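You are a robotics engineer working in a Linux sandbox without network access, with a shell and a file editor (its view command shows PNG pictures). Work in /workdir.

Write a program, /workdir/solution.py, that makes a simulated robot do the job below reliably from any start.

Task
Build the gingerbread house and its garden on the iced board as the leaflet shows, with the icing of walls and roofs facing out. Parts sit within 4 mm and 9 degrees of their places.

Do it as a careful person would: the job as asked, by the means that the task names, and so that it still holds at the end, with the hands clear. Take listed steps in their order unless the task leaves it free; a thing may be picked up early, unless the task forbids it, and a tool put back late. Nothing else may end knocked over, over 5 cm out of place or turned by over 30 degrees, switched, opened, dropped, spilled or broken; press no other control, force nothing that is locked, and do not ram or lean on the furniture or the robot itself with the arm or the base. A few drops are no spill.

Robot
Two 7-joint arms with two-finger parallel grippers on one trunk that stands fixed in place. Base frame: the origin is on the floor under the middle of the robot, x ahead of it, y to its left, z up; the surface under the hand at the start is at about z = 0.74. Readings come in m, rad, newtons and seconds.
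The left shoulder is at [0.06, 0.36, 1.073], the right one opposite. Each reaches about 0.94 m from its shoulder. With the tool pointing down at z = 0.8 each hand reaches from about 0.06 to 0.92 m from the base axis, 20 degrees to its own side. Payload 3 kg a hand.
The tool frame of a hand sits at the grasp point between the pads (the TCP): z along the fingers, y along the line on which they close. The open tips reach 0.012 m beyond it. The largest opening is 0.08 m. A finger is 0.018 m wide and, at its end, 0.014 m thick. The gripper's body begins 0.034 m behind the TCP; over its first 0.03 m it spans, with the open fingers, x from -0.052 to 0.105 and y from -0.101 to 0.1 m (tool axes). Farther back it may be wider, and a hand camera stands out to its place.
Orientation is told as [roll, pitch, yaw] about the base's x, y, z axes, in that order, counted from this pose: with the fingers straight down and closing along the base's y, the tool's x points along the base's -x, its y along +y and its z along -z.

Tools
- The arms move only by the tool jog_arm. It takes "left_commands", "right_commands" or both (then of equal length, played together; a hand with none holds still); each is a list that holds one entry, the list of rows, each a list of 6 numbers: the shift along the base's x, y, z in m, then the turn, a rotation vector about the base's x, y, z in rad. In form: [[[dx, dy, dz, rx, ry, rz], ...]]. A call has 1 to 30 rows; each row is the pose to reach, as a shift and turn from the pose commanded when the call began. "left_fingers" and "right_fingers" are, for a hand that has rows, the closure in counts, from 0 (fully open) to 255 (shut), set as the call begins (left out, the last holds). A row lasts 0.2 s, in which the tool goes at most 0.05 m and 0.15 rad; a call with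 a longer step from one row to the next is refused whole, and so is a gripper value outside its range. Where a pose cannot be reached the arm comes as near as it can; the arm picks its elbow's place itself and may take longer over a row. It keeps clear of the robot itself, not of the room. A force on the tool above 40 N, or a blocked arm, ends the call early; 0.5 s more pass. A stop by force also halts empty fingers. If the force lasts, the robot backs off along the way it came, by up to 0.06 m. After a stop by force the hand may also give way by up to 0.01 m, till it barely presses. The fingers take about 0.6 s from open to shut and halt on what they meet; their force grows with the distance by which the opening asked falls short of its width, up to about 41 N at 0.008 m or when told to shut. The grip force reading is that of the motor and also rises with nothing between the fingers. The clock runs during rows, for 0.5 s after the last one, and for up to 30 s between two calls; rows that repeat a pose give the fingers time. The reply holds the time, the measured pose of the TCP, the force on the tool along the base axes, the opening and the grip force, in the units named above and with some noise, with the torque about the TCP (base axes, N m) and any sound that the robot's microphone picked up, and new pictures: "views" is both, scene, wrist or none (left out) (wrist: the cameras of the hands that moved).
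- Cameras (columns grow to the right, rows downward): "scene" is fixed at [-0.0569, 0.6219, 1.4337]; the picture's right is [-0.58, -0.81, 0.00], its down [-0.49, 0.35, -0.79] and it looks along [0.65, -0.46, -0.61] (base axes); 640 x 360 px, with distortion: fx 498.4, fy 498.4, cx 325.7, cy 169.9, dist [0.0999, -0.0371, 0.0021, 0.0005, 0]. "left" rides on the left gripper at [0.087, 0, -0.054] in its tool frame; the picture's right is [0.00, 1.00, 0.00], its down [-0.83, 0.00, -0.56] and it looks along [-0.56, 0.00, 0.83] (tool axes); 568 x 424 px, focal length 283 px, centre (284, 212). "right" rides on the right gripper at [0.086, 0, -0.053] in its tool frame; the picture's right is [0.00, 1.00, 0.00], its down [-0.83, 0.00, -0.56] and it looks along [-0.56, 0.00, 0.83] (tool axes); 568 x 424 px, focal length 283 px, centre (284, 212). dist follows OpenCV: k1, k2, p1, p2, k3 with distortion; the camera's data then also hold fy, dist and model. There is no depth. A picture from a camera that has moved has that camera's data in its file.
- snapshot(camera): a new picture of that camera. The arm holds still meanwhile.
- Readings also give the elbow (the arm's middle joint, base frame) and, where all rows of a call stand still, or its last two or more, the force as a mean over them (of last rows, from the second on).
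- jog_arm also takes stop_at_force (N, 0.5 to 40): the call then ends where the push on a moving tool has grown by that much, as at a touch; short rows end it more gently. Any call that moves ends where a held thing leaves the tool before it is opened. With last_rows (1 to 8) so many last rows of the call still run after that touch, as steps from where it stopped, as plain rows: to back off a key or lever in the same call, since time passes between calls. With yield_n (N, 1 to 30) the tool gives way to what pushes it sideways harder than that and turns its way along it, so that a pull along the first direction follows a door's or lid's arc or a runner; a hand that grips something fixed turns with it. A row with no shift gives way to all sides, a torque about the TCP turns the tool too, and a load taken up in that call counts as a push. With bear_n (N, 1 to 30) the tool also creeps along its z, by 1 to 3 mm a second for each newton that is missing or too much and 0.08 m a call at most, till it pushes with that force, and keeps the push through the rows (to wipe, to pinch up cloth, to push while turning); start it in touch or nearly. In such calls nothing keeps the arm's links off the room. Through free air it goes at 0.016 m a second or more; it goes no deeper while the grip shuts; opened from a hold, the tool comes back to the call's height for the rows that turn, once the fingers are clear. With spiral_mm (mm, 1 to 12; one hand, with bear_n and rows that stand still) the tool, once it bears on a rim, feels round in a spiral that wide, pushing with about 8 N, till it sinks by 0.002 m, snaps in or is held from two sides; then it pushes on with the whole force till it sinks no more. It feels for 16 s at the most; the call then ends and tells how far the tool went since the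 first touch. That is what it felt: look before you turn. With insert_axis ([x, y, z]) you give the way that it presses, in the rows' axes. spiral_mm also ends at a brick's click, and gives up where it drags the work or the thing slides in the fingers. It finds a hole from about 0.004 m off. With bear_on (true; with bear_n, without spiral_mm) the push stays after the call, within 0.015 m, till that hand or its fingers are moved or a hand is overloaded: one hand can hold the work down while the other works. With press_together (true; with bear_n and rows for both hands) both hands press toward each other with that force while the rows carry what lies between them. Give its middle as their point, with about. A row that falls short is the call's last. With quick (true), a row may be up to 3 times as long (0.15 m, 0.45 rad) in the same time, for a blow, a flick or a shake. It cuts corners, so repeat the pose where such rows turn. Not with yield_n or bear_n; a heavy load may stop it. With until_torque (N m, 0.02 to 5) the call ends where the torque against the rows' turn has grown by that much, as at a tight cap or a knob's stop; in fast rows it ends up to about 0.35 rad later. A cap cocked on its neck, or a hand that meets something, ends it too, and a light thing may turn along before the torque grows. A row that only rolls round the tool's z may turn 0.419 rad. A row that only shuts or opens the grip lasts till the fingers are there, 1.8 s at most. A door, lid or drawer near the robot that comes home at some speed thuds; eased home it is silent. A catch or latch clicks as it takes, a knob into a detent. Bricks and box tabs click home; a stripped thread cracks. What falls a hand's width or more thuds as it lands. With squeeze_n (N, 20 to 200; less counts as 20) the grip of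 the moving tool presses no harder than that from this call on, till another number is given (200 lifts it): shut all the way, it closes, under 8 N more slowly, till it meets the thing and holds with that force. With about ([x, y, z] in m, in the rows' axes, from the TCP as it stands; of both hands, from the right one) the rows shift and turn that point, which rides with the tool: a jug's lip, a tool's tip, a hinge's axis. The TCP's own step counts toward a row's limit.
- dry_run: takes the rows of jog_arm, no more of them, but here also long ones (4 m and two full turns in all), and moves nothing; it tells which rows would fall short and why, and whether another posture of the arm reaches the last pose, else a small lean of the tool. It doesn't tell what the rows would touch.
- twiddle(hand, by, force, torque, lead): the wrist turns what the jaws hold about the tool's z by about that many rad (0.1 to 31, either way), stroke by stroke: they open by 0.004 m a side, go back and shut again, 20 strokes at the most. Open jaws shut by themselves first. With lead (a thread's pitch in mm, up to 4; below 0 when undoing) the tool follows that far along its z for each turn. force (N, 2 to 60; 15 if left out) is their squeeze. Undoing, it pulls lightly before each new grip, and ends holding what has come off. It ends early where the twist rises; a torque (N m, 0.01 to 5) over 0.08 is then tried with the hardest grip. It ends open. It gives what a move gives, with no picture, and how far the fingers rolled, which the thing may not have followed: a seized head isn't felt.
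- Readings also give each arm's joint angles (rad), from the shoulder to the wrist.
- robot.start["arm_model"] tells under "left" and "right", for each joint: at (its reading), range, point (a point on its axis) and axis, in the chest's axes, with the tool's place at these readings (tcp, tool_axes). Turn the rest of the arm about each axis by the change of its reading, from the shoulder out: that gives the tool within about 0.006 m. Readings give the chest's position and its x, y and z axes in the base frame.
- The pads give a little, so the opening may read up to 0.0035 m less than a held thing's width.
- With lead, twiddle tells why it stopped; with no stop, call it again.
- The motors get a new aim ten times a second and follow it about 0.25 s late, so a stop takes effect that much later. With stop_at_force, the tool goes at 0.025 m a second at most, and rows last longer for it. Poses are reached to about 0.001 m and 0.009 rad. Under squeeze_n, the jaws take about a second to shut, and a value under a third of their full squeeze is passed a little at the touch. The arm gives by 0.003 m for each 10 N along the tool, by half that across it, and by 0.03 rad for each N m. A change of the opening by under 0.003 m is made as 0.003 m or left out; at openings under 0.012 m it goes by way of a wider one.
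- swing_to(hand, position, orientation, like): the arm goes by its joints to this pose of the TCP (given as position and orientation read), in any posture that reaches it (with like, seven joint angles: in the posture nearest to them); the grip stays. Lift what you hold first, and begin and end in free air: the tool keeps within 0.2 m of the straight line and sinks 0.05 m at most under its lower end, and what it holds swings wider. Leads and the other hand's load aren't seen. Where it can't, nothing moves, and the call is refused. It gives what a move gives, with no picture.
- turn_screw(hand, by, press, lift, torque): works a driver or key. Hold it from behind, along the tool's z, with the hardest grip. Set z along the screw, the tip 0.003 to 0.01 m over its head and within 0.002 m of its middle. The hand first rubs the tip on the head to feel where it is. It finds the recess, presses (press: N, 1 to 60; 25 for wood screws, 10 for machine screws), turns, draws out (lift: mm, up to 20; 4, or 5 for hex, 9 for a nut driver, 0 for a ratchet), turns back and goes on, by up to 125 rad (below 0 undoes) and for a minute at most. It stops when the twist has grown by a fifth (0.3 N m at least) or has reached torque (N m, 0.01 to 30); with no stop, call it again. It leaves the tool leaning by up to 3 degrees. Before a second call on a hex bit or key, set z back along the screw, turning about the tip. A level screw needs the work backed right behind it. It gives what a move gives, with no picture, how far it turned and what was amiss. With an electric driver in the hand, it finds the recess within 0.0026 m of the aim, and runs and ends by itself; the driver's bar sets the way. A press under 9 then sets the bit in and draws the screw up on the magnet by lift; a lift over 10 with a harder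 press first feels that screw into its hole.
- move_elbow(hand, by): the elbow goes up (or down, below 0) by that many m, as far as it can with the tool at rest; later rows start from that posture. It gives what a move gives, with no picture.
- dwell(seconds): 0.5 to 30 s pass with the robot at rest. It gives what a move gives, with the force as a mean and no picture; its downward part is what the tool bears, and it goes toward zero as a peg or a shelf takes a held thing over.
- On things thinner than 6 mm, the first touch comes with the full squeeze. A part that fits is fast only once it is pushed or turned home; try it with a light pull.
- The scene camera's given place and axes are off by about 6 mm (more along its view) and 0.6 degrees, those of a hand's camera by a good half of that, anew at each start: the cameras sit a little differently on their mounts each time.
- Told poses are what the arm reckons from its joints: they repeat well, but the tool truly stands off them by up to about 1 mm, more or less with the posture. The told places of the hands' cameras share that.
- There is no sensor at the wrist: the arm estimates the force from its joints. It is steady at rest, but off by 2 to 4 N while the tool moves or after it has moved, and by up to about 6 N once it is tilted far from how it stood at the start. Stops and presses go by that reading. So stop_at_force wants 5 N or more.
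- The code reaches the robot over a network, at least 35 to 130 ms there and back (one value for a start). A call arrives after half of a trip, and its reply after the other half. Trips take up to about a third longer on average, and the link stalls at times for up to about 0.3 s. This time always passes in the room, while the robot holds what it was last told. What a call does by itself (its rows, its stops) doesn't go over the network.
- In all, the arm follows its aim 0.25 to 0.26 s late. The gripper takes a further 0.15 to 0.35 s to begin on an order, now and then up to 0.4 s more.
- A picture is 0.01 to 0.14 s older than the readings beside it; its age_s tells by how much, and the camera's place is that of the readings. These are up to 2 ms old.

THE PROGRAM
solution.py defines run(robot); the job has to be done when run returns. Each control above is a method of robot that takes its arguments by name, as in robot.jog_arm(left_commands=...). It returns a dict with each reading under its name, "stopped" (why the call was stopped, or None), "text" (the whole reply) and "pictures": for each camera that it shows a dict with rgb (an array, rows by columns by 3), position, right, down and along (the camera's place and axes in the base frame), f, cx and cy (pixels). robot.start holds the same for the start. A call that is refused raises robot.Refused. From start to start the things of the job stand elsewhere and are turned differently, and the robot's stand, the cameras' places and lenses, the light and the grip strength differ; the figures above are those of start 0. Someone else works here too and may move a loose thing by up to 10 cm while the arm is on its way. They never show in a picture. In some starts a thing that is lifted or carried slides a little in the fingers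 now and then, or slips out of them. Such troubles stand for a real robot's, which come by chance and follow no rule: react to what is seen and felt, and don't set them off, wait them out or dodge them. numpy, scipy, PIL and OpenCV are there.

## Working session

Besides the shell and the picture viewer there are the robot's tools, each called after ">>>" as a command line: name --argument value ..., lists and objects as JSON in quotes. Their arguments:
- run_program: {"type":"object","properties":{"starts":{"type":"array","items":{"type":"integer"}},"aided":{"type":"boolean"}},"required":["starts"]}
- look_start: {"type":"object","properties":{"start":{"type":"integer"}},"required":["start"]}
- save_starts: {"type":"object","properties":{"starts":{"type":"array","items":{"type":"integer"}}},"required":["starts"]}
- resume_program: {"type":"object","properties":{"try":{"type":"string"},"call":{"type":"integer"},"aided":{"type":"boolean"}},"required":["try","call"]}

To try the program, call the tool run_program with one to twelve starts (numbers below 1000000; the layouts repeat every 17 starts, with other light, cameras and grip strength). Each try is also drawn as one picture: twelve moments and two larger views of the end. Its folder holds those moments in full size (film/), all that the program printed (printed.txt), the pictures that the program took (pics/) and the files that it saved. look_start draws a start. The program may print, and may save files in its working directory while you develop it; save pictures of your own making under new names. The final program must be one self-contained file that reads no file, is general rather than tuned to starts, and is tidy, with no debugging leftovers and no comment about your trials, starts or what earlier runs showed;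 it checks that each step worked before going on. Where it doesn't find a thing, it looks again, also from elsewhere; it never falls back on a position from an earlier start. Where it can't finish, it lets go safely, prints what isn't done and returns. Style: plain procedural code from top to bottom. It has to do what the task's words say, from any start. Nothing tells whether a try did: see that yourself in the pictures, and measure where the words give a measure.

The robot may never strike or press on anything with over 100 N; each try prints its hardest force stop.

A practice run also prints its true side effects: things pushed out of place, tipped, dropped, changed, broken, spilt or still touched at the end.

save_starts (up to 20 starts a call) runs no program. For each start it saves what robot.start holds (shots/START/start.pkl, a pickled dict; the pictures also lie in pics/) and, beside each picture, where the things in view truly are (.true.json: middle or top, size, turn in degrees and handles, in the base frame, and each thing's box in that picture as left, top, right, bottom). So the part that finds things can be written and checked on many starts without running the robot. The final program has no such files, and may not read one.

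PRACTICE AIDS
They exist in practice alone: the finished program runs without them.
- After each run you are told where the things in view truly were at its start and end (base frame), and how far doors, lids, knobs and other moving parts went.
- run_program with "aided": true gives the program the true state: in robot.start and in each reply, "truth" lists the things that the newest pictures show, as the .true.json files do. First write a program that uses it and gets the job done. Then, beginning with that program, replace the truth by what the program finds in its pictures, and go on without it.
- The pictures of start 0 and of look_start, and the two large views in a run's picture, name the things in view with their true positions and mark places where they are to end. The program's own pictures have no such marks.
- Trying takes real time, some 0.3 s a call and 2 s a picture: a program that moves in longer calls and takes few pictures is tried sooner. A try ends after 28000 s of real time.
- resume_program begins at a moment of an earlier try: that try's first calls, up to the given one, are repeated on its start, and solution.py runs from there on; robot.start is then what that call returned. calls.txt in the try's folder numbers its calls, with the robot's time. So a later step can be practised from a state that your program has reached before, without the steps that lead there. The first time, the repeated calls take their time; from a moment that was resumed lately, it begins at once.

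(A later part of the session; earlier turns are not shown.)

>>> run_program --starts '[163,138,139,164,165,166]' --aided true

```text
start 163: the program ran to its end; ended at 1816 s after 920 calls; force stops 0; side effects: none; picture: runs/041_start163/film.png
truly, at the start (base frame, m): gingerbread side wall middle [0.63, 0.245, 0.781], turned -90.0 degrees; gingerbread side wall middle [0.63, -0.245, 0.781], turned -90.0 degrees; gingerbread door gable middle [0.705, 0.245, 0.796], turned -90.0 degrees; gingerbread window gable middle [0.705, -0.245, 0.796], turned -90.0 degrees; gingerbread roof middle [0.401, 0.235, 0.75], turned -6.0 degrees; gingerbread roof middle [0.445, -0.286, 0.75], turned -1.0 degrees; gingerbread ridge middle [0.56, 0.245, 0.763], turned -90.0 degrees; gingerbread chimney middle [0.493, 0.386, 0.76], turned 21.0 degrees; gingerbread door middle [0.49, -0.41, 0.769], turned -90.0 degrees; tall fir foot middle [0.63, 0.385, 0.788], turned -90.0 degrees; tall fir tip middle [0.705, 0.385, 0.79], turned -90.0 degrees; short fir foot middle [0.63, -0.385, 0.776], turned -90.0 degrees; short fir tip middle [0.705, -0.385, 0.777], turned -90.0 degrees; gingerbread fence middle [0.56, -0.22, 0.764], turned -90.0 degrees; gingerbread fence middle [0.56, -0.33, 0.764], turned -90.0 degrees; gumdrop middle [0.416, 0.35, 0.752], turned -137.0 degrees
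truly, at the end (base frame, m): gingerbread side wall middle [0.61, 0.033, 0.791], turned 179.0 degrees; gingerbread side wall middle [0.61, -0.033, 0.791], turned -1.0 degrees; gingerbread door gable middle [0.567, 0.001, 0.814], turned -90.0 degrees; gingerbread window gable middle [0.653, 0.0, 0.814], turned 90.0 degrees; gingerbread roof middle [0.611, 0.037, 0.848], turned -91.0 degrees; gingerbread roof middle [0.612, -0.036, 0.848], turned -91.0 degrees; gingerbread ridge middle [0.611, 0.001, 0.865], turned -1.0 degrees; gingerbread chimney middle [0.609, 0.001, 0.89], turned -91.0 degrees; gingerbread door middle [0.543, 0.004, 0.779], turned 35.0 degrees; tall fir foot middle [0.61, 0.108, 0.798], turned -90.0 degrees; tall fir tip middle [0.61, 0.108, 0.808], turned 1.0 degrees; short fir foot middle [0.61, -0.108, 0.786], turned -91.0 degrees; short fir tip middle [0.61, -0.108, 0.795], turned 180.0 degrees; gingerbread fence middle [0.48, 0.093, 0.774], turned -90.0 degrees; gingerbread fence middle [0.479, -0.093, 0.774], turned -90.0 degrees; gumdrop middle [0.511, 0.03, 0.766], turned 72.0 degrees
the roof slipped out of the left hand
The house and its garden are built.
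920 calls 2050s real 346s cpu 436MB

start 138: the program ran to its end; ended at 1752 s after 887 calls; force stops 0; side effects: none; picture: runs/041_start138/film.png
truly, at the start (base frame, m): gingerbread side wall middle [0.68, 0.345, 0.781], turned -90.0 degrees; gingerbread side wall middle [0.68, -0.145, 0.781], turned -90.0 degrees; gingerbread door gable middle [0.755, 0.345, 0.796], turned -90.0 degrees; gingerbread window gable middle [0.755, -0.145, 0.796], turned -90.0 degrees; gingerbread roof middle [0.514, 0.424, 0.75], turned -45.0 degrees; gingerbread roof middle [0.49, -0.202, 0.75], turned -125.0 degrees; gingerbread ridge middle [0.61, 0.345, 0.763], turned -90.0 degrees; gingerbread chimney middle [0.901, 0.401, 0.76], turned -15.0 degrees; gingerbread door middle [0.54, -0.31, 0.769], turned -90.0 degrees; tall fir foot middle [0.68, 0.485, 0.788], turned -90.0 degrees; tall fir tip middle [0.755, 0.485, 0.79], turned -90.0 degrees; short fir foot middle [0.68, -0.285, 0.776], turned -90.0 degrees; short fir tip middle [0.755, -0.285, 0.777], turned -90.0 degrees; gingerbread fence middle [0.61, -0.12, 0.764], turned -90.0 degrees; gingerbread fence middle [0.61, -0.23, 0.764], turned -90.0 degrees; gumdrop middle [0.532, 0.554, 0.752], turned -95.0 degrees
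truly, at the end (base frame, m): gingerbread side wall middle [0.66, 0.133, 0.791], turned -180.0 degrees; gingerbread side wall middle [0.66, 0.067, 0.791], turned 0.0 degrees; gingerbread door gable middle [0.616, 0.1, 0.814], turned -90.0 degrees; gingerbread window gable middle [0.703, 0.1, 0.814], turned 90.0 degrees; gingerbread roof middle [0.659, 0.136, 0.848], turned -90.0 degrees; gingerbread roof middle [0.66, 0.064, 0.848], turned -90.0 degrees; gingerbread ridge middle [0.66, 0.1, 0.865], turned 0.0 degrees; gingerbread chimney middle [0.659, 0.1, 0.89], turned 90.0 degrees; gingerbread door middle [0.593, 0.105, 0.779], turned 35.0 degrees; tall fir foot middle [0.661, 0.208, 0.798], turned -90.0 degrees; tall fir tip middle [0.66, 0.208, 0.808], turned 0.0 degrees; short fir foot middle [0.66, -0.008, 0.786], turned -90.0 degrees; short fir tip middle [0.66, -0.008, 0.795], turned 0.0 degrees; gingerbread fence middle [0.53, 0.193, 0.774], turned -90.0 degrees; gingerbread fence middle [0.53, 0.007, 0.774], turned -90.0 degrees; gumdrop middle [0.563, 0.13, 0.766], turned 81.0 degrees
the roof is not seen where it was
The house and its garden are built.
887 calls 1948s real 350s cpu 445MB

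start 139: the program ran to its end; ended at 2651 s after 1227 calls; force stops 0; side effects: none; picture: runs/041_start139/film.png
truly, at the start (base frame, m): gingerbread side wall middle [0.78, 0.245, 0.781], turned -90.0 degrees; gingerbread side wall middle [0.78, -0.245, 0.781], turned -90.0 degrees; gingerbread door gable middle [0.855, 0.245, 0.796], turned -90.0 degrees; gingerbread window gable middle [0.855, -0.245, 0.796], turned -90.0 degrees; gingerbread roof middle [0.579, 0.332, 0.75], turned 1.0 degrees; gingerbread roof middle [0.649, -0.55, 0.75], turned 121.0 degrees; gingerbread ridge middle [0.71, 0.245, 0.763], turned -90.0 degrees; gingerbread chimney middle [0.917, 0.288, 0.76], turned 94.0 degrees; gingerbread door middle [0.64, -0.41, 0.769], turned -90.0 degrees; tall fir foot middle [0.78, 0.385, 0.788], turned -90.0 degrees; tall fir tip middle [0.855, 0.385, 0.79], turned -90.0 degrees; short fir foot middle [0.78, -0.385, 0.776], turned -90.0 degrees; short fir tip middle [0.855, -0.385, 0.777], turned -90.0 degrees; gingerbread fence middle [0.71, -0.22, 0.764], turned -90.0 degrees; gingerbread fence middle [0.71, -0.33, 0.764], turned -90.0 degrees; gumdrop middle [0.687, 0.438, 0.752], turned 65.0 degrees
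truly, at the end (base frame, m): gingerbread side wall middle [0.76, 0.032, 0.791], turned -180.0 degrees; gingerbread side wall middle [0.76, -0.033, 0.791], turned 0.0 degrees; gingerbread door gable middle [0.716, 0.0, 0.814], turned -90.0 degrees; gingerbread window gable middle [0.803, 0.0, 0.814], turned 90.0 degrees; gingerbread roof middle [0.76, 0.036, 0.848], turned -90.0 degrees; gingerbread roof middle [0.759, -0.036, 0.848], turned -90.0 degrees; gingerbread ridge middle [0.76, 0.0, 0.865], turned 0.0 degrees; gingerbread chimney middle [0.973, 0.322, 0.76], turned 92.0 degrees; gingerbread door middle [0.693, 0.005, 0.779], turned 35.0 degrees; tall fir foot middle [0.759, 0.107, 0.798], turned -90.0 degrees; tall fir tip middle [0.759, 0.108, 0.808], turned -2.0 degrees; short fir foot middle [0.76, -0.108, 0.786], turned -90.0 degrees; short fir tip middle [0.759, -0.108, 0.795], turned 0.0 degrees; gingerbread fence middle [0.63, 0.093, 0.774], turned -90.0 degrees; gingerbread fence middle [0.63, -0.094, 0.774], turned -90.0 degrees; gumdrop middle [0.661, -0.03, 0.766], turned -119.0 degrees
the chimney is not seen where it was
no way was found to move the chimney
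no way was found to move the chimney
no way was found to move the chimney
the right hand did not get hold of the short fir tip: the fingers shut to 22 mm
the red gumdrop has slid too far in the left hand
no way was found to move the chimney
no way was found to move the chimney
no way was found to move the chimney
Not done: chimney
1227 calls 3418s real 1149s cpu 680MB

start 164: the program ran to its end; ended at 2172 s after 1265 calls; force stops 0; side effects: none; picture: runs/041_start164/film.png
truly, at the start (base frame, m): gingerbread side wall middle [0.78, 0.295, 0.781], turned -90.0 degrees; gingerbread side wall middle [0.78, -0.195, 0.781], turned -90.0 degrees; gingerbread door gable middle [0.855, 0.295, 0.796], turned -90.0 degrees; gingerbread window gable middle [0.855, -0.195, 0.796], turned -90.0 degrees; gingerbread roof middle [0.61, 0.293, 0.75], turned -162.0 degrees; gingerbread roof middle [0.58, -0.191, 0.75], turned -16.0 degrees; gingerbread ridge middle [0.71, 0.295, 0.763], turned -90.0 degrees; gingerbread chimney middle [0.533, 0.193, 0.76], turned 167.0 degrees; gingerbread door middle [0.64, -0.36, 0.769], turned -90.0 degrees; tall fir foot middle [0.78, 0.435, 0.788], turned -90.0 degrees; tall fir tip middle [0.855, 0.435, 0.79], turned -90.0 degrees; short fir foot middle [0.78, -0.335, 0.776], turned -90.0 degrees; short fir tip middle [0.855, -0.335, 0.777], turned -90.0 degrees; gingerbread fence middle [0.71, -0.17, 0.764], turned -90.0 degrees; gingerbread fence middle [0.71, -0.28, 0.764], turned -90.0 degrees; gumdrop middle [0.731, 0.413, 0.752], turned 145.0 degrees
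truly, at the end (base frame, m): gingerbread side wall middle [0.761, 0.083, 0.791], turned 180.0 degrees; gingerbread side wall middle [0.76, 0.017, 0.791], turned 0.0 degrees; gingerbread door gable middle [0.717, 0.051, 0.814], turned -90.0 degrees; gingerbread window gable middle [0.804, 0.051, 0.814], turned 90.0 degrees; gingerbread roof middle [0.761, 0.087, 0.848], turned 90.0 degrees; gingerbread roof middle [0.76, 0.015, 0.848], turned 90.0 degrees; gingerbread ridge middle [0.76, 0.05, 0.865], turned 0.0 degrees; gingerbread chimney middle [0.76, 0.051, 0.89], turned -90.0 degrees; gingerbread door middle [0.692, 0.055, 0.779], turned -145.0 degrees; tall fir foot middle [0.76, 0.158, 0.798], turned -90.0 degrees; tall fir tip middle [0.76, 0.158, 0.808], turned 0.0 degrees; short fir foot middle [0.759, -0.059, 0.786], turned -90.0 degrees; short fir tip middle [0.76, -0.059, 0.795], turned 0.0 degrees; gingerbread fence middle [0.63, 0.142, 0.774], turned -90.0 degrees; gingerbread fence middle [0.63, -0.043, 0.774], turned -90.0 degrees; gumdrop middle [0.662, 0.02, 0.766], turned -64.0 degrees
the door does not go in
the door does not go in
the right hand finds no way
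the right hand did not get hold of the fence: stopped in row 10 (right hand): the force on the tool changed by as much as was asked; the commanded pose now lies on the row's line, as far along as the tool got
The house and its garden are built.
1265 calls 2689s real 428s cpu 460MB

start 165: the program ran to its end; ended at 1398 s after 716 calls; force stops 0; side effects: none; picture: runs/041_start165/film.png
truly, at the start (base frame, m): gingerbread side wall middle [0.73, 0.345, 0.781], turned -90.0 degrees; gingerbread side wall middle [0.73, -0.145, 0.781], turned -90.0 degrees; gingerbread door gable middle [0.805, 0.345, 0.796], turned -90.0 degrees; gingerbread window gable middle [0.805, -0.145, 0.796], turned -90.0 degrees; gingerbread roof middle [0.587, 0.6, 0.75], turned -69.0 degrees; gingerbread roof middle [0.553, -0.175, 0.75], turned -105.0 degrees; gingerbread ridge middle [0.66, 0.345, 0.763], turned -90.0 degrees; gingerbread chimney middle [0.524, 0.172, 0.76], turned 89.0 degrees; gingerbread door middle [0.59, -0.31, 0.769], turned -90.0 degrees; tall fir foot middle [0.73, 0.485, 0.788], turned -90.0 degrees; tall fir tip middle [0.805, 0.485, 0.79], turned -90.0 degrees; short fir foot middle [0.73, -0.285, 0.776], turned -90.0 degrees; short fir tip middle [0.805, -0.285, 0.777], turned -90.0 degrees; gingerbread fence middle [0.66, -0.12, 0.764], turned -90.0 degrees; gingerbread fence middle [0.66, -0.23, 0.764], turned -90.0 degrees; gumdrop middle [0.553, -0.305, 0.752], turned 86.0 degrees
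truly, at the end (base frame, m): gingerbread side wall middle [0.71, 0.133, 0.791], turned 180.0 degrees; gingerbread side wall middle [0.711, 0.067, 0.791], turned 0.0 degrees; gingerbread door gable middle [0.667, 0.101, 0.814], turned -90.0 degrees; gingerbread window gable middle [0.753, 0.101, 0.814], turned 90.0 degrees; gingerbread roof middle [0.71, 0.065, 0.848], turned -90.0 degrees; gingerbread roof middle [0.71, 0.137, 0.848], turned -90.0 degrees; gingerbread ridge middle [0.711, 0.1, 0.865], turned 0.0 degrees; gingerbread chimney middle [0.71, 0.101, 0.89], turned 90.0 degrees; gingerbread door middle [0.643, 0.105, 0.779], turned 35.0 degrees; tall fir foot middle [0.71, 0.208, 0.798], turned -90.0 degrees; tall fir tip middle [0.709, 0.208, 0.808], turned 0.0 degrees; short fir foot middle [0.71, -0.008, 0.786], turned -90.0 degrees; short fir tip middle [0.71, -0.008, 0.795], turned 0.0 degrees; gingerbread fence middle [0.58, 0.193, 0.774], turned -90.0 degrees; gingerbread fence middle [0.58, 0.007, 0.774], turned -90.0 degrees; gumdrop middle [0.612, 0.13, 0.766], turned -170.0 degrees
The house and its garden are built.
716 calls 1685s real 303s cpu 426MB

start 166: the program ran to its end; ended at 1418 s after 741 calls; force stops 0; side effects: none; picture: runs/041_start166/film.png
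truly, at the start (base frame, m): gingerbread side wall middle [0.73, 0.345, 0.781], turned -90.0 degrees; gingerbread side wall middle [0.73, -0.145, 0.781], turned -90.0 degrees; gingerbread door gable middle [0.805, 0.345, 0.796], turned -90.0 degrees; gingerbread window gable middle [0.805, -0.145, 0.796], turned -90.0 degrees; gingerbread roof middle [0.523, 0.354, 0.75], turned 118.0 degrees; gingerbread roof middle [0.538, -0.205, 0.75], turned -17.0 degrees; gingerbread ridge middle [0.66, 0.345, 0.763], turned -90.0 degrees; gingerbread chimney middle [0.762, 0.554, 0.76], turned -25.0 degrees; gingerbread door middle [0.59, -0.31, 0.769], turned -90.0 degrees; tall fir foot middle [0.73, 0.485, 0.788], turned -90.0 degrees; tall fir tip middle [0.805, 0.485, 0.79], turned -90.0 degrees; short fir foot middle [0.73, -0.285, 0.776], turned -90.0 degrees; short fir tip middle [0.805, -0.285, 0.777], turned -90.0 degrees; gingerbread fence middle [0.66, -0.12, 0.764], turned -90.0 degrees; gingerbread fence middle [0.66, -0.23, 0.764], turned -90.0 degrees; gumdrop middle [0.59, 0.586, 0.752], turned -98.0 degrees
truly, at the end (base frame, m): gingerbread side wall middle [0.71, 0.133, 0.791], turned 180.0 degrees; gingerbread side wall middle [0.71, 0.067, 0.791], turned 0.0 degrees; gingerbread door gable middle [0.667, 0.101, 0.814], turned -90.0 degrees; gingerbread window gable middle [0.753, 0.099, 0.814], turned 90.0 degrees; gingerbread roof middle [0.708, 0.136, 0.848], turned 89.0 degrees; gingerbread roof middle [0.71, 0.064, 0.848], turned -91.0 degrees; gingerbread ridge middle [0.71, 0.1, 0.865], turned 0.0 degrees; gingerbread chimney middle [0.71, 0.1, 0.89], turned -90.0 degrees; gingerbread door middle [0.643, 0.105, 0.779], turned 35.0 degrees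; tall fir foot middle [0.71, 0.209, 0.798], turned -90.0 degrees; tall fir tip middle [0.709, 0.209, 0.808], turned 0.0 degrees; short fir foot middle [0.71, -0.007, 0.786], turned -90.0 degrees; short fir tip middle [0.709, -0.007, 0.795], turned 0.0 degrees; gingerbread fence middle [0.58, 0.194, 0.774], turned -90.0 degrees; gingerbread fence middle [0.58, 0.007, 0.774], turned -90.0 degrees; gumdrop middle [0.612, 0.07, 0.766], turned 77.0 degrees
the roof is not seen where it was
The house and its garden are built.
741 calls 1724s real 293s cpu 428MB
```

```bash
cd /workdir; grep -n "chimney" runs/041_start139/log.txt | cut -c1-240 | head -50; cat src/h_corner.py
```

```text
5:[71 126s]     search chimney s0.40 [ 619.7 -550.1  748.9][-51.5 -91.8  91.8]
6:[71 126s]   TABLE 57s missing ['roof', 'chimney'] 2
8:[71 126s]     search chimney s0.52 [916.6 287.4 738.9][-0.4 -0.1 94.3]
9:[71 126s]   TABLE 5s missing ['chimney'] 1
99:[465 960s] STEP chimney
100:[465 960s] PLAN chimney 1s None
110:[493 1011s] STEP chimney
111:[493 1011s] PLAN chimney 0s l w27 p[ 0 -1 34] z[ 0.5   0.04 -0.87] c0.5 g8.0 s0.0 > l w27 p[ 0 -1 34] z[ 0.5  -0.   -0.87] c0.8 g8.0 s0.0 GOAL
113:[541 1039s] TROUBLE the chimney is not seen where it was s0.00 n161
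114:[573 1109s]   REVIEW chimney lost s0.00
115:[573 1109s]     search chimney s0.85 [973.6 321.8 739.2][  1.   -0.6 -87.7]
117:[573 1109s] STEP chimney
118:[573 1109s] PLAN chimney 1s None
121:[573 1109s] PLAN chimney 1s None
122:[573 1109s] TURN chimney 0s None
123:[573 1109s] ROUGH chimney 10s None
124:[573 1109s] PUSH chimney 100s None
126:[604 1208s] TROUBLE no way was found to move the chimney s0.81 n889
127:[604 1208s] STEP chimney
128:[604 1208s] PLAN chimney 1s None
131:[604 1208s] PLAN chimney 1s None
132:[604 1208s] TURN chimney 0s None
133:[604 1208s] ROUGH chimney 10s None
134:[604 1208s] PUSH chimney 101s None
136:[636 1306s] TROUBLE no way was found to move the chimney s0.81 n940
137:[636 1306s] STEP chimney
138:[636 1306s] PLAN chimney 1s None
141:[636 1306s] PLAN chimney 1s None
142:[636 1306s] TURN chimney 0s None
143:[636 1306s] PUSH chimney 98s None
144:[636 1306s] ROUGH chimney 10s None
146:[668 1406s] TROUBLE no way was found to move the chimney s0.82 n891
280:[1109 2317s] STEP chimney
281:[1109 2317s] PLAN chimney 1s None
282:[1109 2317s] PLAN chimney 1s None
283:[1109 2317s] TURN chimney 0s None
284:[1109 2317s] ROUGH chimney 10s None
285:[1109 2317s] PUSH chimney 96s None
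287:[1140 2412s] TROUBLE no way was found to move the chimney s0.83 n884
288:[1140 2412s] STEP chimney
289:[1140 2412s] PLAN chimney 1s None
290:[1140 2412s] PLAN chimney 1s None
291:[1140 2412s] TURN chimney 0s None
292:[1140 2412s] ROUGH chimney 9s None
293:[1140 2412s] PUSH chimney 97s None
295:[1171 2507s] TROUBLE no way was found to move the chimney s0.84 n881
296:[1171 2507s] STEP chimney
297:[1171 2507s] PLAN chimney 1s None
298:[1171 2507s] PLAN chimney 1s None
299:[1171 2507s] TURN chimney 0s None
# ---------------------------------------------------------------------------------------------------
# Getting at a part that lies in a corner, or leans on something
# ---------------------------------------------------------------------------------------------------

def leaning_tools(job, count, lean):
    """Random rotations of the tool, with the fingers down but for a lean of about that much."""
    tools = np.tile(np.eye(4), (count, 1, 1))
    leans = Rotation.from_rotvec(job.random.normal(0, lean, (count, 3)) * (1, 1, 0))
    headings = Rotation.from_euler("z", job.random.uniform(0, 2 * np.pi, (count, 1)))
    tools[:, :3, :3] = (leans * headings).as_matrix() @ FINGERS_DOWN
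    return tools


def rough_grip(job, part, points, tool):
    """The grip of the tool once it is centred on the part's points and clear of the floor, if that would hold."""
    for count in range(3):
        local = carry(inverse(tool), points)
        inset = pad_inset(local)
        if np.sum(inset > 2 * MM) < 4:
            return None
        low, high = local[inset > 0, 1].min(), local[inset > 0, 1].max()
        tool = tool @ shift(y=(low + high) / 2)
        tips = carry(tool, box_corners(hand_boxes(high - low + SPARE)[[0, 3]]))
        lack = (floor_height(job, tips) + 1.5 * MM - tips[:, 2]).max()
        if lack <= 0 or count == 2:
            break
        tool = shifted(tool, (lack + 0.1 * MM) * UP)
    width, grip = high - low, inverse(part["pose"]) @ tool
    slope = max(reach[inset > -2 * MM].max() - reach[inset > 2 * MM].max() for reach in (local[:, 1], -local[:, 1]))
    one, other = [local[(inset > 0) & (np.abs(local[:, 1] - end) < 0.7 * MM), ::2] for end in (low, high)]
    slant = np.linalg.norm(one[:, None] - other, axis=2).min() / max(width, MM)
    if 5 * MM < width < 74 * MM and slope < 2.3 * MM and slant < 0.45 and only_pads_touch(part["shape"], grip, width):
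        lever = np.linalg.norm(carry(inverse(grip), part["shape"]["middle"])[::2])
        shallow = max(one[:, 1].min(), other[:, 1].min(), 4 * MM) - 4 * MM
        return SimpleNamespace(grip=grip, width=width, cost=3 * slant + 400 * slope + 25 * lever + 250 * shallow)
    return None


def rough_plan(job, part):
    """A plan that gets the part up somehow, to lay it down in the open, or None."""
    points = carry(part["pose"], np.vstack([part["shape"]["edges"][::2, :3], part["shape"]["skin"]]))
    around, holds = surroundings(job, [part]), []
    stops = [make_stop(part["pose"], 10 * MM, spare, cost) for spare, cost in ((SPARE, 0), (6 * MM, 1))]
    for _ in range(5):
        tools = leaning_tools(job, 6000, 0.35)
        tools[:, :3, 3] = job.random.choice(points, len(tools))
        tools[:, :3, 3] -= tools[:, :3, 2] * job.random.uniform(0, 7 * MM, (len(tools), 1))
        grips = [grip for grip in (rough_grip(job, part, points, tool) for tool in tools) if grip]
        holds += all_holds(job, grips, stops, around)
        if len(holds) > 20:
            break
    if not holds:
        return None
    return SimpleNamespace(first=SimpleNamespace(rough=True, **vars(min(holds, key=lambda hold: hold.cost))), last=None)


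def laying_poses(job, hand):
    """Poses of the tool in which its load is just over a free spot of the table, the best for it to lie in first."""
    shape, around = job.held[hand]["shape"], surroundings(job, other_than=hand)
    boxes, tools = hand_boxes(job.width[hand] + SPARE), leaning_tools(job, 4000, 0.5)
    tools = shifted(tools, table_spots(job, len(tools)) - (tools @ job.in_hand[hand] @ shift(*shape["middle"]))[:, :3, 3])
    load, lowest = lowest_corner(shape, tools @ job.in_hand[hand]), placed_points(tools, box_corners(boxes))[..., 2].min(1)
    fall = np.maximum(load - lowest + 2 * MM, 0)
    tools[:, 2, 3] += job.table + fall - load
    poses = tools @ job.in_hand[hand]
    tilt = np.arccos(np.clip(np.max([poses[:, 2, :3] @ rest[2, :3] for rest in shape["rests"]], 0), -1, 1))
    joints, strain = solve_joints(job.arms[hand], tools)
    cost = 2 * tilt + 150 * fall + strain + np.linalg.norm(tools[:, :2, 3] - job.aim[hand][:2, 3], axis=1)
    balls = link_balls(job.arms[hand], joints)
    free = [(cost[k] + 3 * crowding(around, poses[k], shape), k) for k in np.argsort(cost)[:400] if np.isfinite(cost[k])
            and all(boxes_clearance(without_floor(around), tools[k] @ shift(z=-back), boxes) > 8 * MM
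                    for back in (0, STAND_OFF))
            and links_clearance(around, balls[k]) > 10 * MM]
    return [tools[k] for _, k in sorted(free)[:12]]


def pushing_ways(job, part, around):
    """The free ways by which the part can slide. Those after which it is easiest to take come first."""
    shape, ways = part["shape"], []
    skin = carry(part["pose"], shape["skin"][::2])
    loose = KDTree(np.vstack([carry(thing["pose"], thing["shape"]["skin"])
                              for thing in [job.leaflet] + resting_parts(job) if thing is not part]))
    for way in [length * turn(z=angle * DEG)[:3, 0] for length in (0.035, 0.06) for angle in range(0, 360, 30)]:
        moved = dict(part, pose=shifted(part["pose"], way))
        ahead, out = middle_of(moved)[:2] - job.board["pose"][:2, 3]
        gaps = [loose.query(skin + share * way)[0].min() for share in np.linspace(0, 1.1, 12)]
        blocked = np.diff([intrusion(job, shape, each["pose"], [part]) for each in (part, moved)])[0] > 0.01
        if ahead > -0.15 and abs(out) < 0.5 and min(gaps) > min(gaps[0] - MM, 3 * MM) and not blocked:
            ways.append((len(all_holds(job, grips_of(shape), source_stops(job, moved), around)) + gaps[-1], way))
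    return [way for _, way in sorted(ways, key=lambda pair: -pair[0])]


def fingers_behind(job, part, way, opening):
    """Poses of the tool with one finger's tip low down behind the part."""
    tools, middle, forth = leaning_tools(job, 3000, 0.27), middle_of(part), unit(way)
    skin, floor = carry(part["pose"], part["shape"]["skin"]), floor_height(job, middle)
    tip, other = [placed_points(tools, box_corners(box[None])) for box in hand_boxes(opening)[[0, 3]]]
    both = np.concatenate([tip, other], 1)
    front = tip if opening else both
    places = middle - front.mean(1)
    places += np.outer((skin @ forth).min() - 5 * MM - places @ forth - (front @ forth).max(1), forth)
    places[:, 2] = floor + 2.5 * MM - both[..., 2].min(1)
    return shifted(tools, places)[tip[..., 2].min(1) - both[..., 2].min(1) < min(0.15 * np.ptp(skin[:, 2]), 5 * MM)]


def pushing_plan(job, part):
    """How a finger can slide a part out of a corner in which it cannot be taken, or None."""
    around, whole = [near(surroundings(job, without), middle_of(part), 0.4) for without in ([part], [])]
    back = shift(z=-STAND_OFF)
    hand = min(HANDS, key=lambda each: np.linalg.norm(job.arms[each]["points"][0] - middle_of(part)))
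    for way, opening in product(pushing_ways(job, part, around), (0, FULL_OPENING)):
        starts, stroke = fingers_behind(job, part, way, opening), way + 5 * MM * unit(way)
        joints, cost = solve_joints(job.arms[hand], starts)
        for moved in (starts @ back, shifted(starts, stroke), shifted(starts, stroke) @ back):
            cost += solve_joints(job.arms[hand], moved, joints)[1]
        balls = link_balls(job.arms[hand], joints)
        for k in np.argsort(cost)[:np.isfinite(cost).sum()]:
            tests = [(whole, starts[k] @ shift(z=-share * STAND_OFF)) for share in (0, 0.5, 1)]
            tests += [(around, shifted(starts[k], share * stroke) @ last)
                      for share in (0.5, 1) for last in (np.eye(4), back)]
            if (all(boxes_clearance(zone, tool, hand_boxes(opening), 5 * MM) > 0.5 * MM for zone, tool in tests)
                    and links_clearance(around, balls[k]) > 10 * MM):
                return SimpleNamespace(hand=hand, opening=opening, start=starts[k], stroke=stroke)
    return None
```

```bash
cd /workdir && cat src/g_plan.py
```

```text
# ---------------------------------------------------------------------------------------------------
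# Choosing grips. A grip is the tool's pose in the part's frame. A stop is a pose of the part in which
# it is taken up or let go. A hold is a hand with a grip, at a stop.
# ---------------------------------------------------------------------------------------------------

STAND_OFF = 55 * MM               # how far back along the fingers a hand waits and looks before it grips
SPARE = 12 * MM                   # how much wider than the part the fingers open to take it
RELEASE = 7 * MM                  # and to let it go
SNUG = 5 * MM                     # but no more than this with one finger in a hole
HOVER = 20 * MM                   # how far a carried part stays above the height from which it goes straight down
AWKWARD = 6                       # the cost from which a part is rather set down and taken anew
PAD = np.stack(np.meshgrid(np.linspace(-8, 8, 7), 0, np.linspace(-5, 10, 7)), -1).reshape(-1, 3) * MM


def tool_frames(closing):
    """The tool's rotations that close along this line, one for each way of coming at it."""
    first = unit(np.cross(closing, (0, 1, 0) if abs(closing[1]) < 0.9 else (1, 0, 0)))
    for angle in np.arange(0, 360, 15) * DEG:
        z = np.cos(angle) * first + np.sin(angle) * np.cross(closing, first)
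        for y in (closing, -closing):
            yield np.c_[np.cross(y, z), y, z]


def face_grips(shape):
    """Grips on a plate's two faces, with their widths and costs."""
    solid = shape["solids"][0]
    for rotation in tool_frames(np.array([0.0, 1.0, 0.0])):
        local = (shape["skin"] - shape["middle"]) @ rotation
        for side in np.arange(-7, 8) * 9 * MM:
            strip = local[np.abs(local[:, 0] - side) < 6 * MM, 2]
            for depth in (2, 7, 13, 20) if len(strip) else ():
                grip = frame(rotation, shape["middle"] + rotation @ (side, 0, strip.min() + depth * MM))
                cover = np.mean(outline_distance(solid, carry(grip, PAD)) < 0)
                if cover > 0.4:
                    yield grip, 6 * MM, 1.5 * (1 - cover) ** 2 + 0.025 * max(13 - depth, 0) + 25 * abs(grip[0, 3])


def pinch_grips(shape):
    """Grips on the shape's pinches, with their widths and costs."""
    for a, b in np.array(shape["pinches"]) * MM:
        on_rim = abs(a[1]) < MM and shape["box"][1, 1] < 4 * MM
        for rotation in tool_frames(unit(b - a)):
            depths = [(0, 3), (0, -1), (0, -4.5)] + [(0, -3)] * ("pointed" in shape) + [(-5, -5), (5, -5)] * (not on_rim)
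            if on_rim and abs(rotation[1, 2]) > 0.6:
                slant = rotation[1, 0] * np.sign(rotation[1, 2])
                lowest = 10.5 * abs(rotation[1, 2]) + 9 * abs(slant)
                side = -np.sign(slant) * (7.2 if abs(slant) > 0.6 else 6 if abs(slant) > 0.1 else 0)
                depths.append((side, (2.1 - lowest - side * slant) / abs(rotation[1, 2])))
            for side, depth in depths:
                grip = frame(rotation, (a + b) / 2 + rotation @ (side, 0, depth) * MM)
                lever = np.linalg.norm(np.cross((a + b) / 2 - shape["middle"], rotation[:, 1]))
                cost = 0.8 * on_rim + 0.07 * (3 - depth) + 0.05 * abs(side) + (60 if is_round(shape) else 6) * lever
                yield grip, np.linalg.norm(b - a), cost + 0.4 * ("pointed" in shape and depth < -4)


def pad_inset(points):
    """How far points in the tool's frame lie inside the outline of the pads."""
    return np.minimum(9 * MM - np.abs(points[:, 0]), 8.25 * MM - np.abs(points[:, 2] - 2.5 * MM))


def only_pads_touch(shape, grip, width):
    """Whether the hand can come into this grip, and touches the shape there with its pads only.

    The links behind the pads press much harder. So a soft shape has to be widest where the pads lie on it."""
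    local = carry(inverse(grip), shape["skin"])
    between = local[(np.abs(local[:, 0]) < 14 * MM) & (local[:, 2] < 13 * MM), 1]
    if "soft" in shape and (np.abs(between) > width / 2 + 0.2 * MM).any():
        return False
    own, deeper = gather(-1, [(shape["skin"], 0)]), grip @ shift(z=1.2 * MM + shape.get("icing", 0))
    return (boxes_clearance(own, deeper, hand_boxes(width + 2 * MM), MM) > 0.25 * MM
            and boxes_clearance(own, grip @ shift(z=-12 * MM), hand_boxes(width + SPARE), 2 * MM) > MM)


def free_opening(shape, grip, width, spare):
    """How wide the fingers open around a grip: by that spare, unless the back of one would meet the part."""
    own = gather(-1, [(shape["skin"], 0)])
    wide, snug = [boxes_clearance(own, grip, hand_boxes(width + each), MM) for each in (spare, SNUG)]
    return min(width + (SNUG if wide < snug - 0.3 * MM else spare), FULL_OPENING)


def grips_of(shape):
    """All grips in which the shape sits squarely between the pads."""
    if "grips" not in shape:
        options = list(pinch_grips(shape)) + (list(face_grips(shape)) if shape["plate"] else [])
        shape["grips"] = [SimpleNamespace(grip=grip, width=width, cost=cost)
                          for grip, width, cost in options if only_pads_touch(shape, grip, width)]
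    return shape["grips"]


def make_stop(rest, rise, spare, cost=0, up=UP, drag=(0, 0, 0), fall=0, lean=0):
    """A stop. A part may be let go a little over the pose in which it comes to rest, and leaning."""
    return SimpleNamespace(pose=shifted(rest, fall * UP) @ turn(x=lean), rest=rest, rise=rise, up=up,
                           lift=(rise + HOVER) * up, spare=spare, cost=cost, drag=drag)


def source_stops(job, part):
    """The poses in which the resting part can be taken. An upright plate may be tipped a little by the fingers."""
    pose, shape = part["pose"], part["shape"]
    rise = max([10 * MM] + [each["rise"] for each in STEPS if each["kind"] == part["kind"]
                            and np.linalg.norm((job.board["pose"] @ each["pose"] - pose)[:2, 3]) < 0.03])
    if is_round(shape):
        pose = pose @ turn(z=np.arctan2(-pose[2, 0], pose[2, 1]))
        return [make_stop(pose @ twin, rise, SPARE) for twin in shape["twins"]]
    if not (shape["plate"] and pose[2, 2] > 0.93 and pose[2, 3] < job.table + BOARD_HEIGHT - 4 * MM):
        return [make_stop(pose, rise, SPARE)]
    lean = np.arctan2(pose[2, 1], pose[2, 2])
    stops = []
    for angle in np.array([0, -5, 5, -9, 9]) * DEG:
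        tipped, change = pose @ turn(x=angle - lean), abs(angle - lean)
        spare = SPARE + 2 * change * shape["box"][1, 2]
        stops.append(make_stop(tipped, rise, spare, 0.1 * abs(angle) / DEG + 0.02 * change / DEG, tipped[:3, 2]))
    return stops


def dragged_stops(job, part, around):
    """The poses to which a closing finger can slide a part that lies free, and in which it is then taken."""
    shape, stops = part["shape"], []
    lines = np.unique(np.round([unit(np.subtract(b, a)) for a, b in shape["pinches"]], 3), axis=0)
    for stop in source_stops(job, part) if not is_racked(job, part) else ():
        for line in [line for line in lines @ stop.pose[:3, :3].T if abs(line[2]) < 0.1]:
            for length in np.array([-24, -12, 12, 24]) * MM:
                drag = length * unit(line * (1, 1, 0))
                pose = shifted(stop.pose, drag)
                if boxes_clearance(around, shifted(pose, 2 * MM * UP), shape["box"][None]) > 1 * MM:
                    stops.append(make_stop(pose, stop.rise, SPARE + 2 * abs(length), 50 * abs(length), drag=drag))
    return stops


def goal_stops(shape, goal, rise):
    """The poses in which the part may be let go at its goal. A gumdrop may fall the last bit into its hole."""
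    falls = (0, 2.5 * MM, 5 * MM) if is_round(shape) else (0,)
    return [make_stop(goal @ twin, rise - fall, RELEASE, 100 * fall + (k > 0 and shape["plate"]), fall=fall)
            for k, twin in enumerate(shape["twins"]) for fall in falls]


def table_spots(job, count):
    """Random places on the table, to both sides of the board."""
    spots = job.random.uniform((-0.14, 0.18, -BOARD_HEIGHT), (0.05, 0.45, -BOARD_HEIGHT), (count, 3))
    spots[::2, 1] *= -1
    return carry(job.board["pose"], spots)


def half_foot(shape):
    return shape["corners"][shape["corners"][:, 2] < 8 * MM, 0].max()


def groove_stops(shape, grooves, around, cost):
    """Free places where a plate can stand in a groove. A groove is a pose on its floor, and its ends along x."""
    foot, poses = half_foot(shape), []
    for pose, (low, high) in grooves:
        count = np.ceil((high - low - 2 * foot) / 0.03 - 0.01).astype(int) + 1 if high - low > 2 * foot - 0.1 * MM else 0
        poses += [pose @ shift(x=along) @ facing for along in np.linspace(low + foot, high - foot, count)
                  for facing in (np.eye(4), ABOUT_FACE)]
    body = shape["box"][None] + ((0, 0, 10 * MM), (0, 0, 0))
    return [make_stop(pose, SLOT_DEPTH, RELEASE, cost) for pose in poses
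            if boxes_clearance(without_floor(around), pose, body) > 1.5 * MM]


def slot_stops(job, part, around):
    """The board's free slots in which a plate can stand for a moment, within reach of both hands."""
    slots = [(job.board["pose"] @ step["pose"], half_foot(SHAPES[step["kind"]]) * np.array([-1, 1]))
             for step in STEPS if SHAPES[step["kind"]]["plate"] and not step["rests_on"]]
    return groove_stops(part["shape"], slots, around, 2) if part["shape"]["plate"] else []


def table_stops(job, shape, around):
    """Free places on the table where the shape can lie.

    A gumdrop that was taken lying can't be turned quite upright there. It is let go leaning, and rights itself."""
    poses = np.array([shift(*spot) @ turn(z=job.random.uniform(-np.pi, np.pi)) @ rest @ shift(*-shape["middle"])
                      for rest in shape["rests"] for spot in table_spots(job, 120)])
    poses[:, 2, 3] += job.table - lowest_corner(shape, poses)
    costs = [crowding(around, pose, shape) for pose in poses]
    releases = [(0, 0)] + [(3.2 * MM, lean * DEG) for lean in (-20, 20) if is_round(shape)]
    return [make_stop(poses[k], 0, RELEASE, costs[k] + 400 * fall, fall=fall, lean=lean)
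            for k in np.argsort(costs)[:40 * len(shape["rests"])] if costs[k] < 0.75 for fall, lean in releases]


def waiting_stops(job, part, around):
    """Free places off the board where the part can wait: in the racks for a plate, else on the table."""
    if not part["shape"]["plate"]:
        return table_stops(job, part["shape"], around)
    racks = [(rack["pose"] @ shift(z=RACK_FLOOR), rack["shape"]["box"][:, 0] + (5 * MM, -5 * MM))
             for rack in job.fixtures[2:]]
    return groove_stops(part["shape"], racks, around, 0)


def other_stops(job, part):
    """The places where the part can wait, but for the one where it is."""
    return [stop for stop in waiting_stops(job, part, surroundings(job, [part]))
            if (np.array(gap_between(stop.rest, part["pose"])) > (0.03, 0.5)).any()]


def crowding(around, pose, shape):
    """From 0, for a shape in the open, to 1, for one that touches something."""
    return 1 - boxes_clearance(without_floor(around), pose, shape["box"][None], 60 * MM) / (60 * MM)


def without_floor(around):
    return SimpleNamespace(**{**vars(around), "table": -1})


def room_taken(job, hold, shape):
    """Points with margins that mark the room which a hold needs for its hand, its arm and its part."""
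    arm, stop = job.arms[hold.hand], hold.stop
    tool = stop.pose @ hold.grip
    tools = np.array([tool, shifted(tool, stop.lift), tool @ shift(z=-STAND_OFF)])
    balls = link_balls(arm, solve_joints(arm, tools, np.tile(hold.joints, (3, 1)))[0])
    groups = [group for pose in tools for group in hand_points(pose, hold.width + stop.spare)]
    return groups + [(carry(shifted(stop.pose, stop.lift), shape["skin"]), 15 * MM), (balls.reshape(-1, 3), LINK_RADIUS)]


def near(around, point, radius):
    keep = np.linalg.norm(around.points - point, axis=1) < radius + around.margins
    keep[0] = True
    return SimpleNamespace(points=around.points[keep], margins=around.margins[keep], table=around.table, slabs=around.slabs)


def stop_clearance(around, tool, width, stop):
    """The hand's clearance where it takes or leaves a part: on its way in and out, and while it lifts the part."""
    wide, shut = hand_boxes(width + stop.spare), hand_boxes(width)
    tests = [(tool @ shift(z=-back), wide) for back in (0, 12 * MM, 30 * MM, STAND_OFF)]
    tests += [(tool, hand_boxes(width + spare)) for spare in np.arange(SPARE, stop.spare - SPARE, 2 * SPARE)]
    tests += [(shifted(tool, stop.lift * share), shut) for share in (0.25, 0.6, 1)]
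    least = np.inf
    for pose, boxes in tests:
        least = min(least, boxes_clearance(around, pose, boxes, 8 * MM))
        if least < -MM:
            break
    return least


def holds_at(job, hand, grips, stops, around, needed=0.6 * MM):
    """For each of the grips that serves at one of the stops, the best such hold, under the grip's number."""
    if not grips or not stops:
        return {}
    tools = (np.array([stop.pose for stop in stops])[:, None] @ np.array([each.grip for each in grips])).reshape(-1, 4, 4)
    at, number = np.divmod(np.arange(len(tools)), len(grips))
    corners = placed_points(tools, box_corners(hand_boxes(0)))
    askew = np.linalg.norm(np.cross(np.array([stop.drag for stop in stops])[at], tools[:, :3, 1]), axis=1)
    opening = np.array([each.width for each in grips])[number] + np.array([stop.spare for stop in stops])[at]
    keep = np.flatnonzero((tools[:, 2, 2] < 0.1) & (corners[..., 2] > floor_height(job, corners) + needed).all(1)
                          & (askew < 2 * MM) & (opening < FULL_OPENING + SPARE / 2))
    cost, joints = np.full(len(tools), np.inf), np.zeros((len(tools), 7))
    joints[keep], strain = solve_joints(job.arms[hand], tools[keep])
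    cost[keep] = np.array([stop.cost for stop in stops])[at[keep]] + 0.6 * strain + 0.7 * (1 + tools[keep, 2, 2])
    for moved in (tools @ shift(z=-STAND_OFF), shifted(tools, np.array([stop.lift for stop in stops])[at])):
        keep = np.flatnonzero(np.isfinite(cost))
        cost[keep] += 0.1 * solve_joints(job.arms[hand], moved[keep], joints[keep])[1]
    cost += setbacks_at(job, hand, tools, 15 * MM)
    zones = [near(around, stop.pose[:3, 3], 0.35) for stop in stops]
    balls = link_balls(job.arms[hand], joints)
    holds, tried = {}, np.zeros(len(grips), int)
    for k in np.argsort(cost)[:np.isfinite(cost).sum()]:
        g, stop = number[k], stops[at[k]]
        if g in holds and (cost[k] + grips[g].cost > holds[g].cost or tried[g] > 4):
            continue
        gap = stop_clearance(zones[at[k]], tools[k], grips[g].width, stop)
        if gap > needed and links_clearance(zones[at[k]], balls[k]) > 5 * MM:
            tried[g] += 1
            total = cost[k] + grips[g].cost + 1.5 * (1 - gap / (8 * MM)) ** 3 + 1.5 * max(1 - gap / (2.5 * MM), 0)
            if g not in holds or total < holds[g].cost:
                holds[g] = SimpleNamespace(hand=hand, grip=grips[g].grip, width=grips[g].width, cost=total, stop=stop,
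                                           joints=joints[k], gap=gap)
    return holds


def all_holds(job, grips, stops, around):
    return [hold for hand in HANDS for hold in holds_at(job, hand, grips, stops, around).values()]


def first_holds(job, part, around):
    """The holds in which the resting part can be taken, but for those that have failed time and again."""
    def usable(stops):
        return [hold for hold in all_holds(job, grips_of(part["shape"]), stops, around)
                if setbacks_at(job, hold.hand, (hold.stop.pose @ hold.grip)[None], 15 * MM) < 3]

    return usable(source_stops(job, part)) or usable(dragged_stops(job, part, around))


def hands_fit_together(giver, taker):
    """Whether both hands have room on the part, also while the one comes and the other goes."""
    if giver.grip[:3, 2] @ taker.grip[:3, 2] > 0.6:
        return False
    for still, moving in ((giver, taker), (taker, giver)):
        around = gather(-1, hand_points(still.grip, still.width + SPARE))
        boxes = hand_boxes(moving.width + SPARE)
        for back, needed in ((0, 3 * MM), (0.02, 3 * MM), (STAND_OFF, HANDS_APART + 3 * MM)):
            if boxes_clearance(around, moving.grip @ shift(z=-back), boxes, needed) < needed:
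                return False
    return True


def find_meeting(job, part, giver, taker, around):
    """A pose of the part, low over a free place, at which it can pass from one hold to the other."""
    if not hands_fit_together(giver, taker):
        return None
    shape, count = part["shape"], 6000
    poses = np.tile(np.eye(4), (count, 1, 1))
    poses[:, :3, :3] = Rotation.from_quat(job.random.normal(size=(count, 4))).as_matrix()
    spots = carry(job.board["pose"], job.random.uniform((-0.11, -0.32, 0.04), (0, 0.32, 0.24), (count, 3)))
    poses = shifted(poses, spots) @ shift(*-shape["middle"])
    fingers = {hold.hand: (poses @ hold.grip)[:, :3, 2] for hold in (giver, taker)}
    left, right = fingers["left"], fingers["right"]
    keep = (np.maximum(left[:, 2], right[:, 2]) < 0.25) & (left[:, 1] < right[:, 1])
    poses, spots = poses[keep], spots[keep]
    standing = around.points[around.points[:, 2] > job.table + BOARD_HEIGHT + 4 * MM][::20]
    crowd = np.exp(-np.sum((spots[:, None, :2] - standing[:, :2]) ** 2, 2) / 0.07 ** 2).max(1, initial=0)
    cost, balls = 4 * (spots[:, 2] - job.table) + crowd, {}
    for hold in (giver, taker):
        joints, strain = solve_joints(job.arms[hold.hand], poses @ hold.grip)
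        cost += strain + 0.3 * (1 + fingers[hold.hand][keep, 2])
        cost += 0.3 * solve_joints(job.arms[hold.hand], poses @ hold.grip @ shift(z=-STAND_OFF), joints)[1]
        balls[hold.hand] = link_balls(job.arms[hold.hand], joints)
    for k in np.argsort(cost)[:min(np.isfinite(cost).sum(), 60)]:
        gaps = [boxes_clearance(around, poses[k], shape["box"][None])]
        for hold, other in ((giver, taker), (taker, giver)):
            tool = poses[k] @ hold.grip
            arm = gather(job.table, [(balls[other.hand][k], LINK_RADIUS + 20 * MM)])
            for zone in (around, arm):
                gaps += [boxes_clearance(zone, tool @ shift(z=-back), hand_boxes(FULL_OPENING)) for back in (0, STAND_OFF)]
                gaps.append(links_clearance(zone, balls[hold.hand][k]))
        if min(gaps) > 20 * MM:
            return poses[k]
    return None


def varied(holds, count):
    """For each hand, that many of its cheapest holds. Those that differ clearly from cheaper ones come first."""
    kept = []
    for hand in HANDS:
        unlike, alike = [], []
        for hold in sorted((hold for hold in holds if hold.hand == hand), key=lambda each: each.cost):
            twin = any((np.abs(other.grip - hold.grip)[:3] < (0.3, 0.3, 0.3, 14 * MM)).all() for other in unlike[:count])
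            (alike if twin else unlike).append(hold)
        kept += (unlike + alike)[:count]
    return kept


def carrying(job, starts, stops, around, needed=0.6 * MM):
    """The cheapest plan in which one of the holds takes the part to one of the stops, or None."""
    plans = []
    for hand in HANDS:
        own = [hold for hold in starts if hold.hand == hand]
        for number, last in holds_at(job, hand, own, stops, around, needed).items():
            plans.append(SimpleNamespace(first=own[number], last=last, cost=last.cost))
    return min(plans, key=lambda plan: plan.cost, default=None)


def by_way_of_a_rest(job, part, starts, ends, rests, around, most=np.inf, needed=2 * MM):
    """The cheapest plan that sets the part down where a last hold can take it up at less than that cost, or None."""
    plans = []
    for stop in rests:
        plan = carrying(job, starts, [stop], around)
        again = plan and carrying(job, ends, source_stops(job, dict(part, pose=stop.rest)), around, needed)
        if again and again.cost < most:
            plans.append((plan.cost + again.cost, plan))
    return min(plans, key=lambda pair: pair[0])[1] if plans else None


def by_passing(job, part, starts, ends, around):
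    """The cheapest plan that passes the part from one of the first holds to one of the last, or None."""
    pairs = sorted(((a, b) for a in starts for b in ends if a.hand != b.hand), key=lambda pair: pair[0].cost + pair[1].cost)
    for giver, taker in pairs:
        meeting = find_meeting(job, part, giver, taker, around)
        if meeting is not None:
            return SimpleNamespace(first=giver, last=None, taker=taker, meeting=meeting)
    return None


def by_passing_twice(job, part, starts, ends, around):
    """A plan that passes the part to a hold from which it can be passed back to one of the last holds, or None."""
    for hand in HANDS:
        givers, takers = [[hold for hold in holds if hold.hand == hand][:12] for holds in (starts, ends)]
        between = [SimpleNamespace(hand=OTHER[hand], **vars(each)) for each in grips_of(part["shape"])]
        for middle in varied(between, 200) if givers and takers else ():
            if (any(hands_fit_together(giver, middle) for giver in givers)
                    and by_passing(job, part, [middle], takers, around)):
                plan = by_passing(job, part, givers, [middle], around)
                if plan:
                    return plan
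    return None


def find_plan(job, part, stops, without=()):
    """The next leg of the part's way to one of the stops: a first hold, and a last hold or a meeting of the hands."""
    around = surroundings(job, [part, *without])
    grips = grips_of(part["shape"])
    starts = [SimpleNamespace(hand=hand, grip=inverse(job.in_hand[hand]), width=job.width[hand], cost=0)
              for hand in HANDS if job.held[hand] is part]
    needed = -0.5 * MM if starts else 0.6 * MM
    starts = starts or first_holds(job, part, around)
    direct = carrying(job, starts, stops, around, needed)
    if not starts or not stops or (direct and direct.cost < AWKWARD):
        return direct
    ends = varied(all_holds(job, grips, stops, around), 40)
    starts, rests = varied(starts, 25), waiting_stops(job, part, around) + slot_stops(job, part, around)
    return (by_way_of_a_rest(job, part, starts, ends, rests, around, direct.cost - 1 if direct else np.inf) or direct
            or by_passing(job, part, starts, ends, around) or by_passing_twice(job, part, starts, ends, around))


def turning_plan(job, part):
    """A plan that lays a plate down anew, turned so that it can be passed to a hand that stands it in a rack, or None."""
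    shape, around = part["shape"], surroundings(job, [part])
    if not shape["plate"]:
        return None
    grips, rests = grips_of(shape), table_stops(job, shape, around)
    takers = varied(all_holds(job, grips, waiting_stops(job, part, around), around), 40)
    givers = [hold for hold in all_holds(job, grips, rests, around) if by_passing(job, part, [hold], takers, around)]
    return by_way_of_a_rest(job, part, varied(first_holds(job, part, around), 25), givers, rests, around, needed=0.6 * MM)


def clearing_plan(job, part, stops, spare):
    """Where spare parts are in the part's way: one of them, and a plan that sets it aside. Else None twice.

    A neighbour that is not in the way itself may hem in one that is. It is set aside only once."""
    places = np.array([middle_of(part)] + [stop.pose[:3, 3] for stop in stops[:1]])
    others = sorted(((np.linalg.norm(places - middle_of(other), axis=1).min(), k) for k, other in enumerate(spare)
                     if other is not part))
    others = [spare[k] for distance, k in others[:5] if distance < 0.25]
    for count in range(1, len(others) + 1):
        plan = find_plan(job, part, stops, others[:count])
        if plan is None:
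            continue
        room = [group for hold in (plan.first, plan.last) if hasattr(hold, "stop")
                for group in room_taken(job, hold, part["shape"])]
        room = gather(-1, room)
        gaps = [boxes_clearance(room, other["pose"], other["shape"]["box"][None]) for other in others[:count]]
        for other in [others[k] for k in np.argsort(gaps, kind="stable") if gaps[k] < 10 * MM or "aside" not in others[k]]:
            aside = [stop for stop in other_stops(job, other)
                     if boxes_clearance(room, stop.pose, other["shape"]["box"][None]) > 10 * MM]
            plan = find_plan(job, other, aside)
            if plan:
                other["aside"] = True
                return other, plan
    return None, None
```

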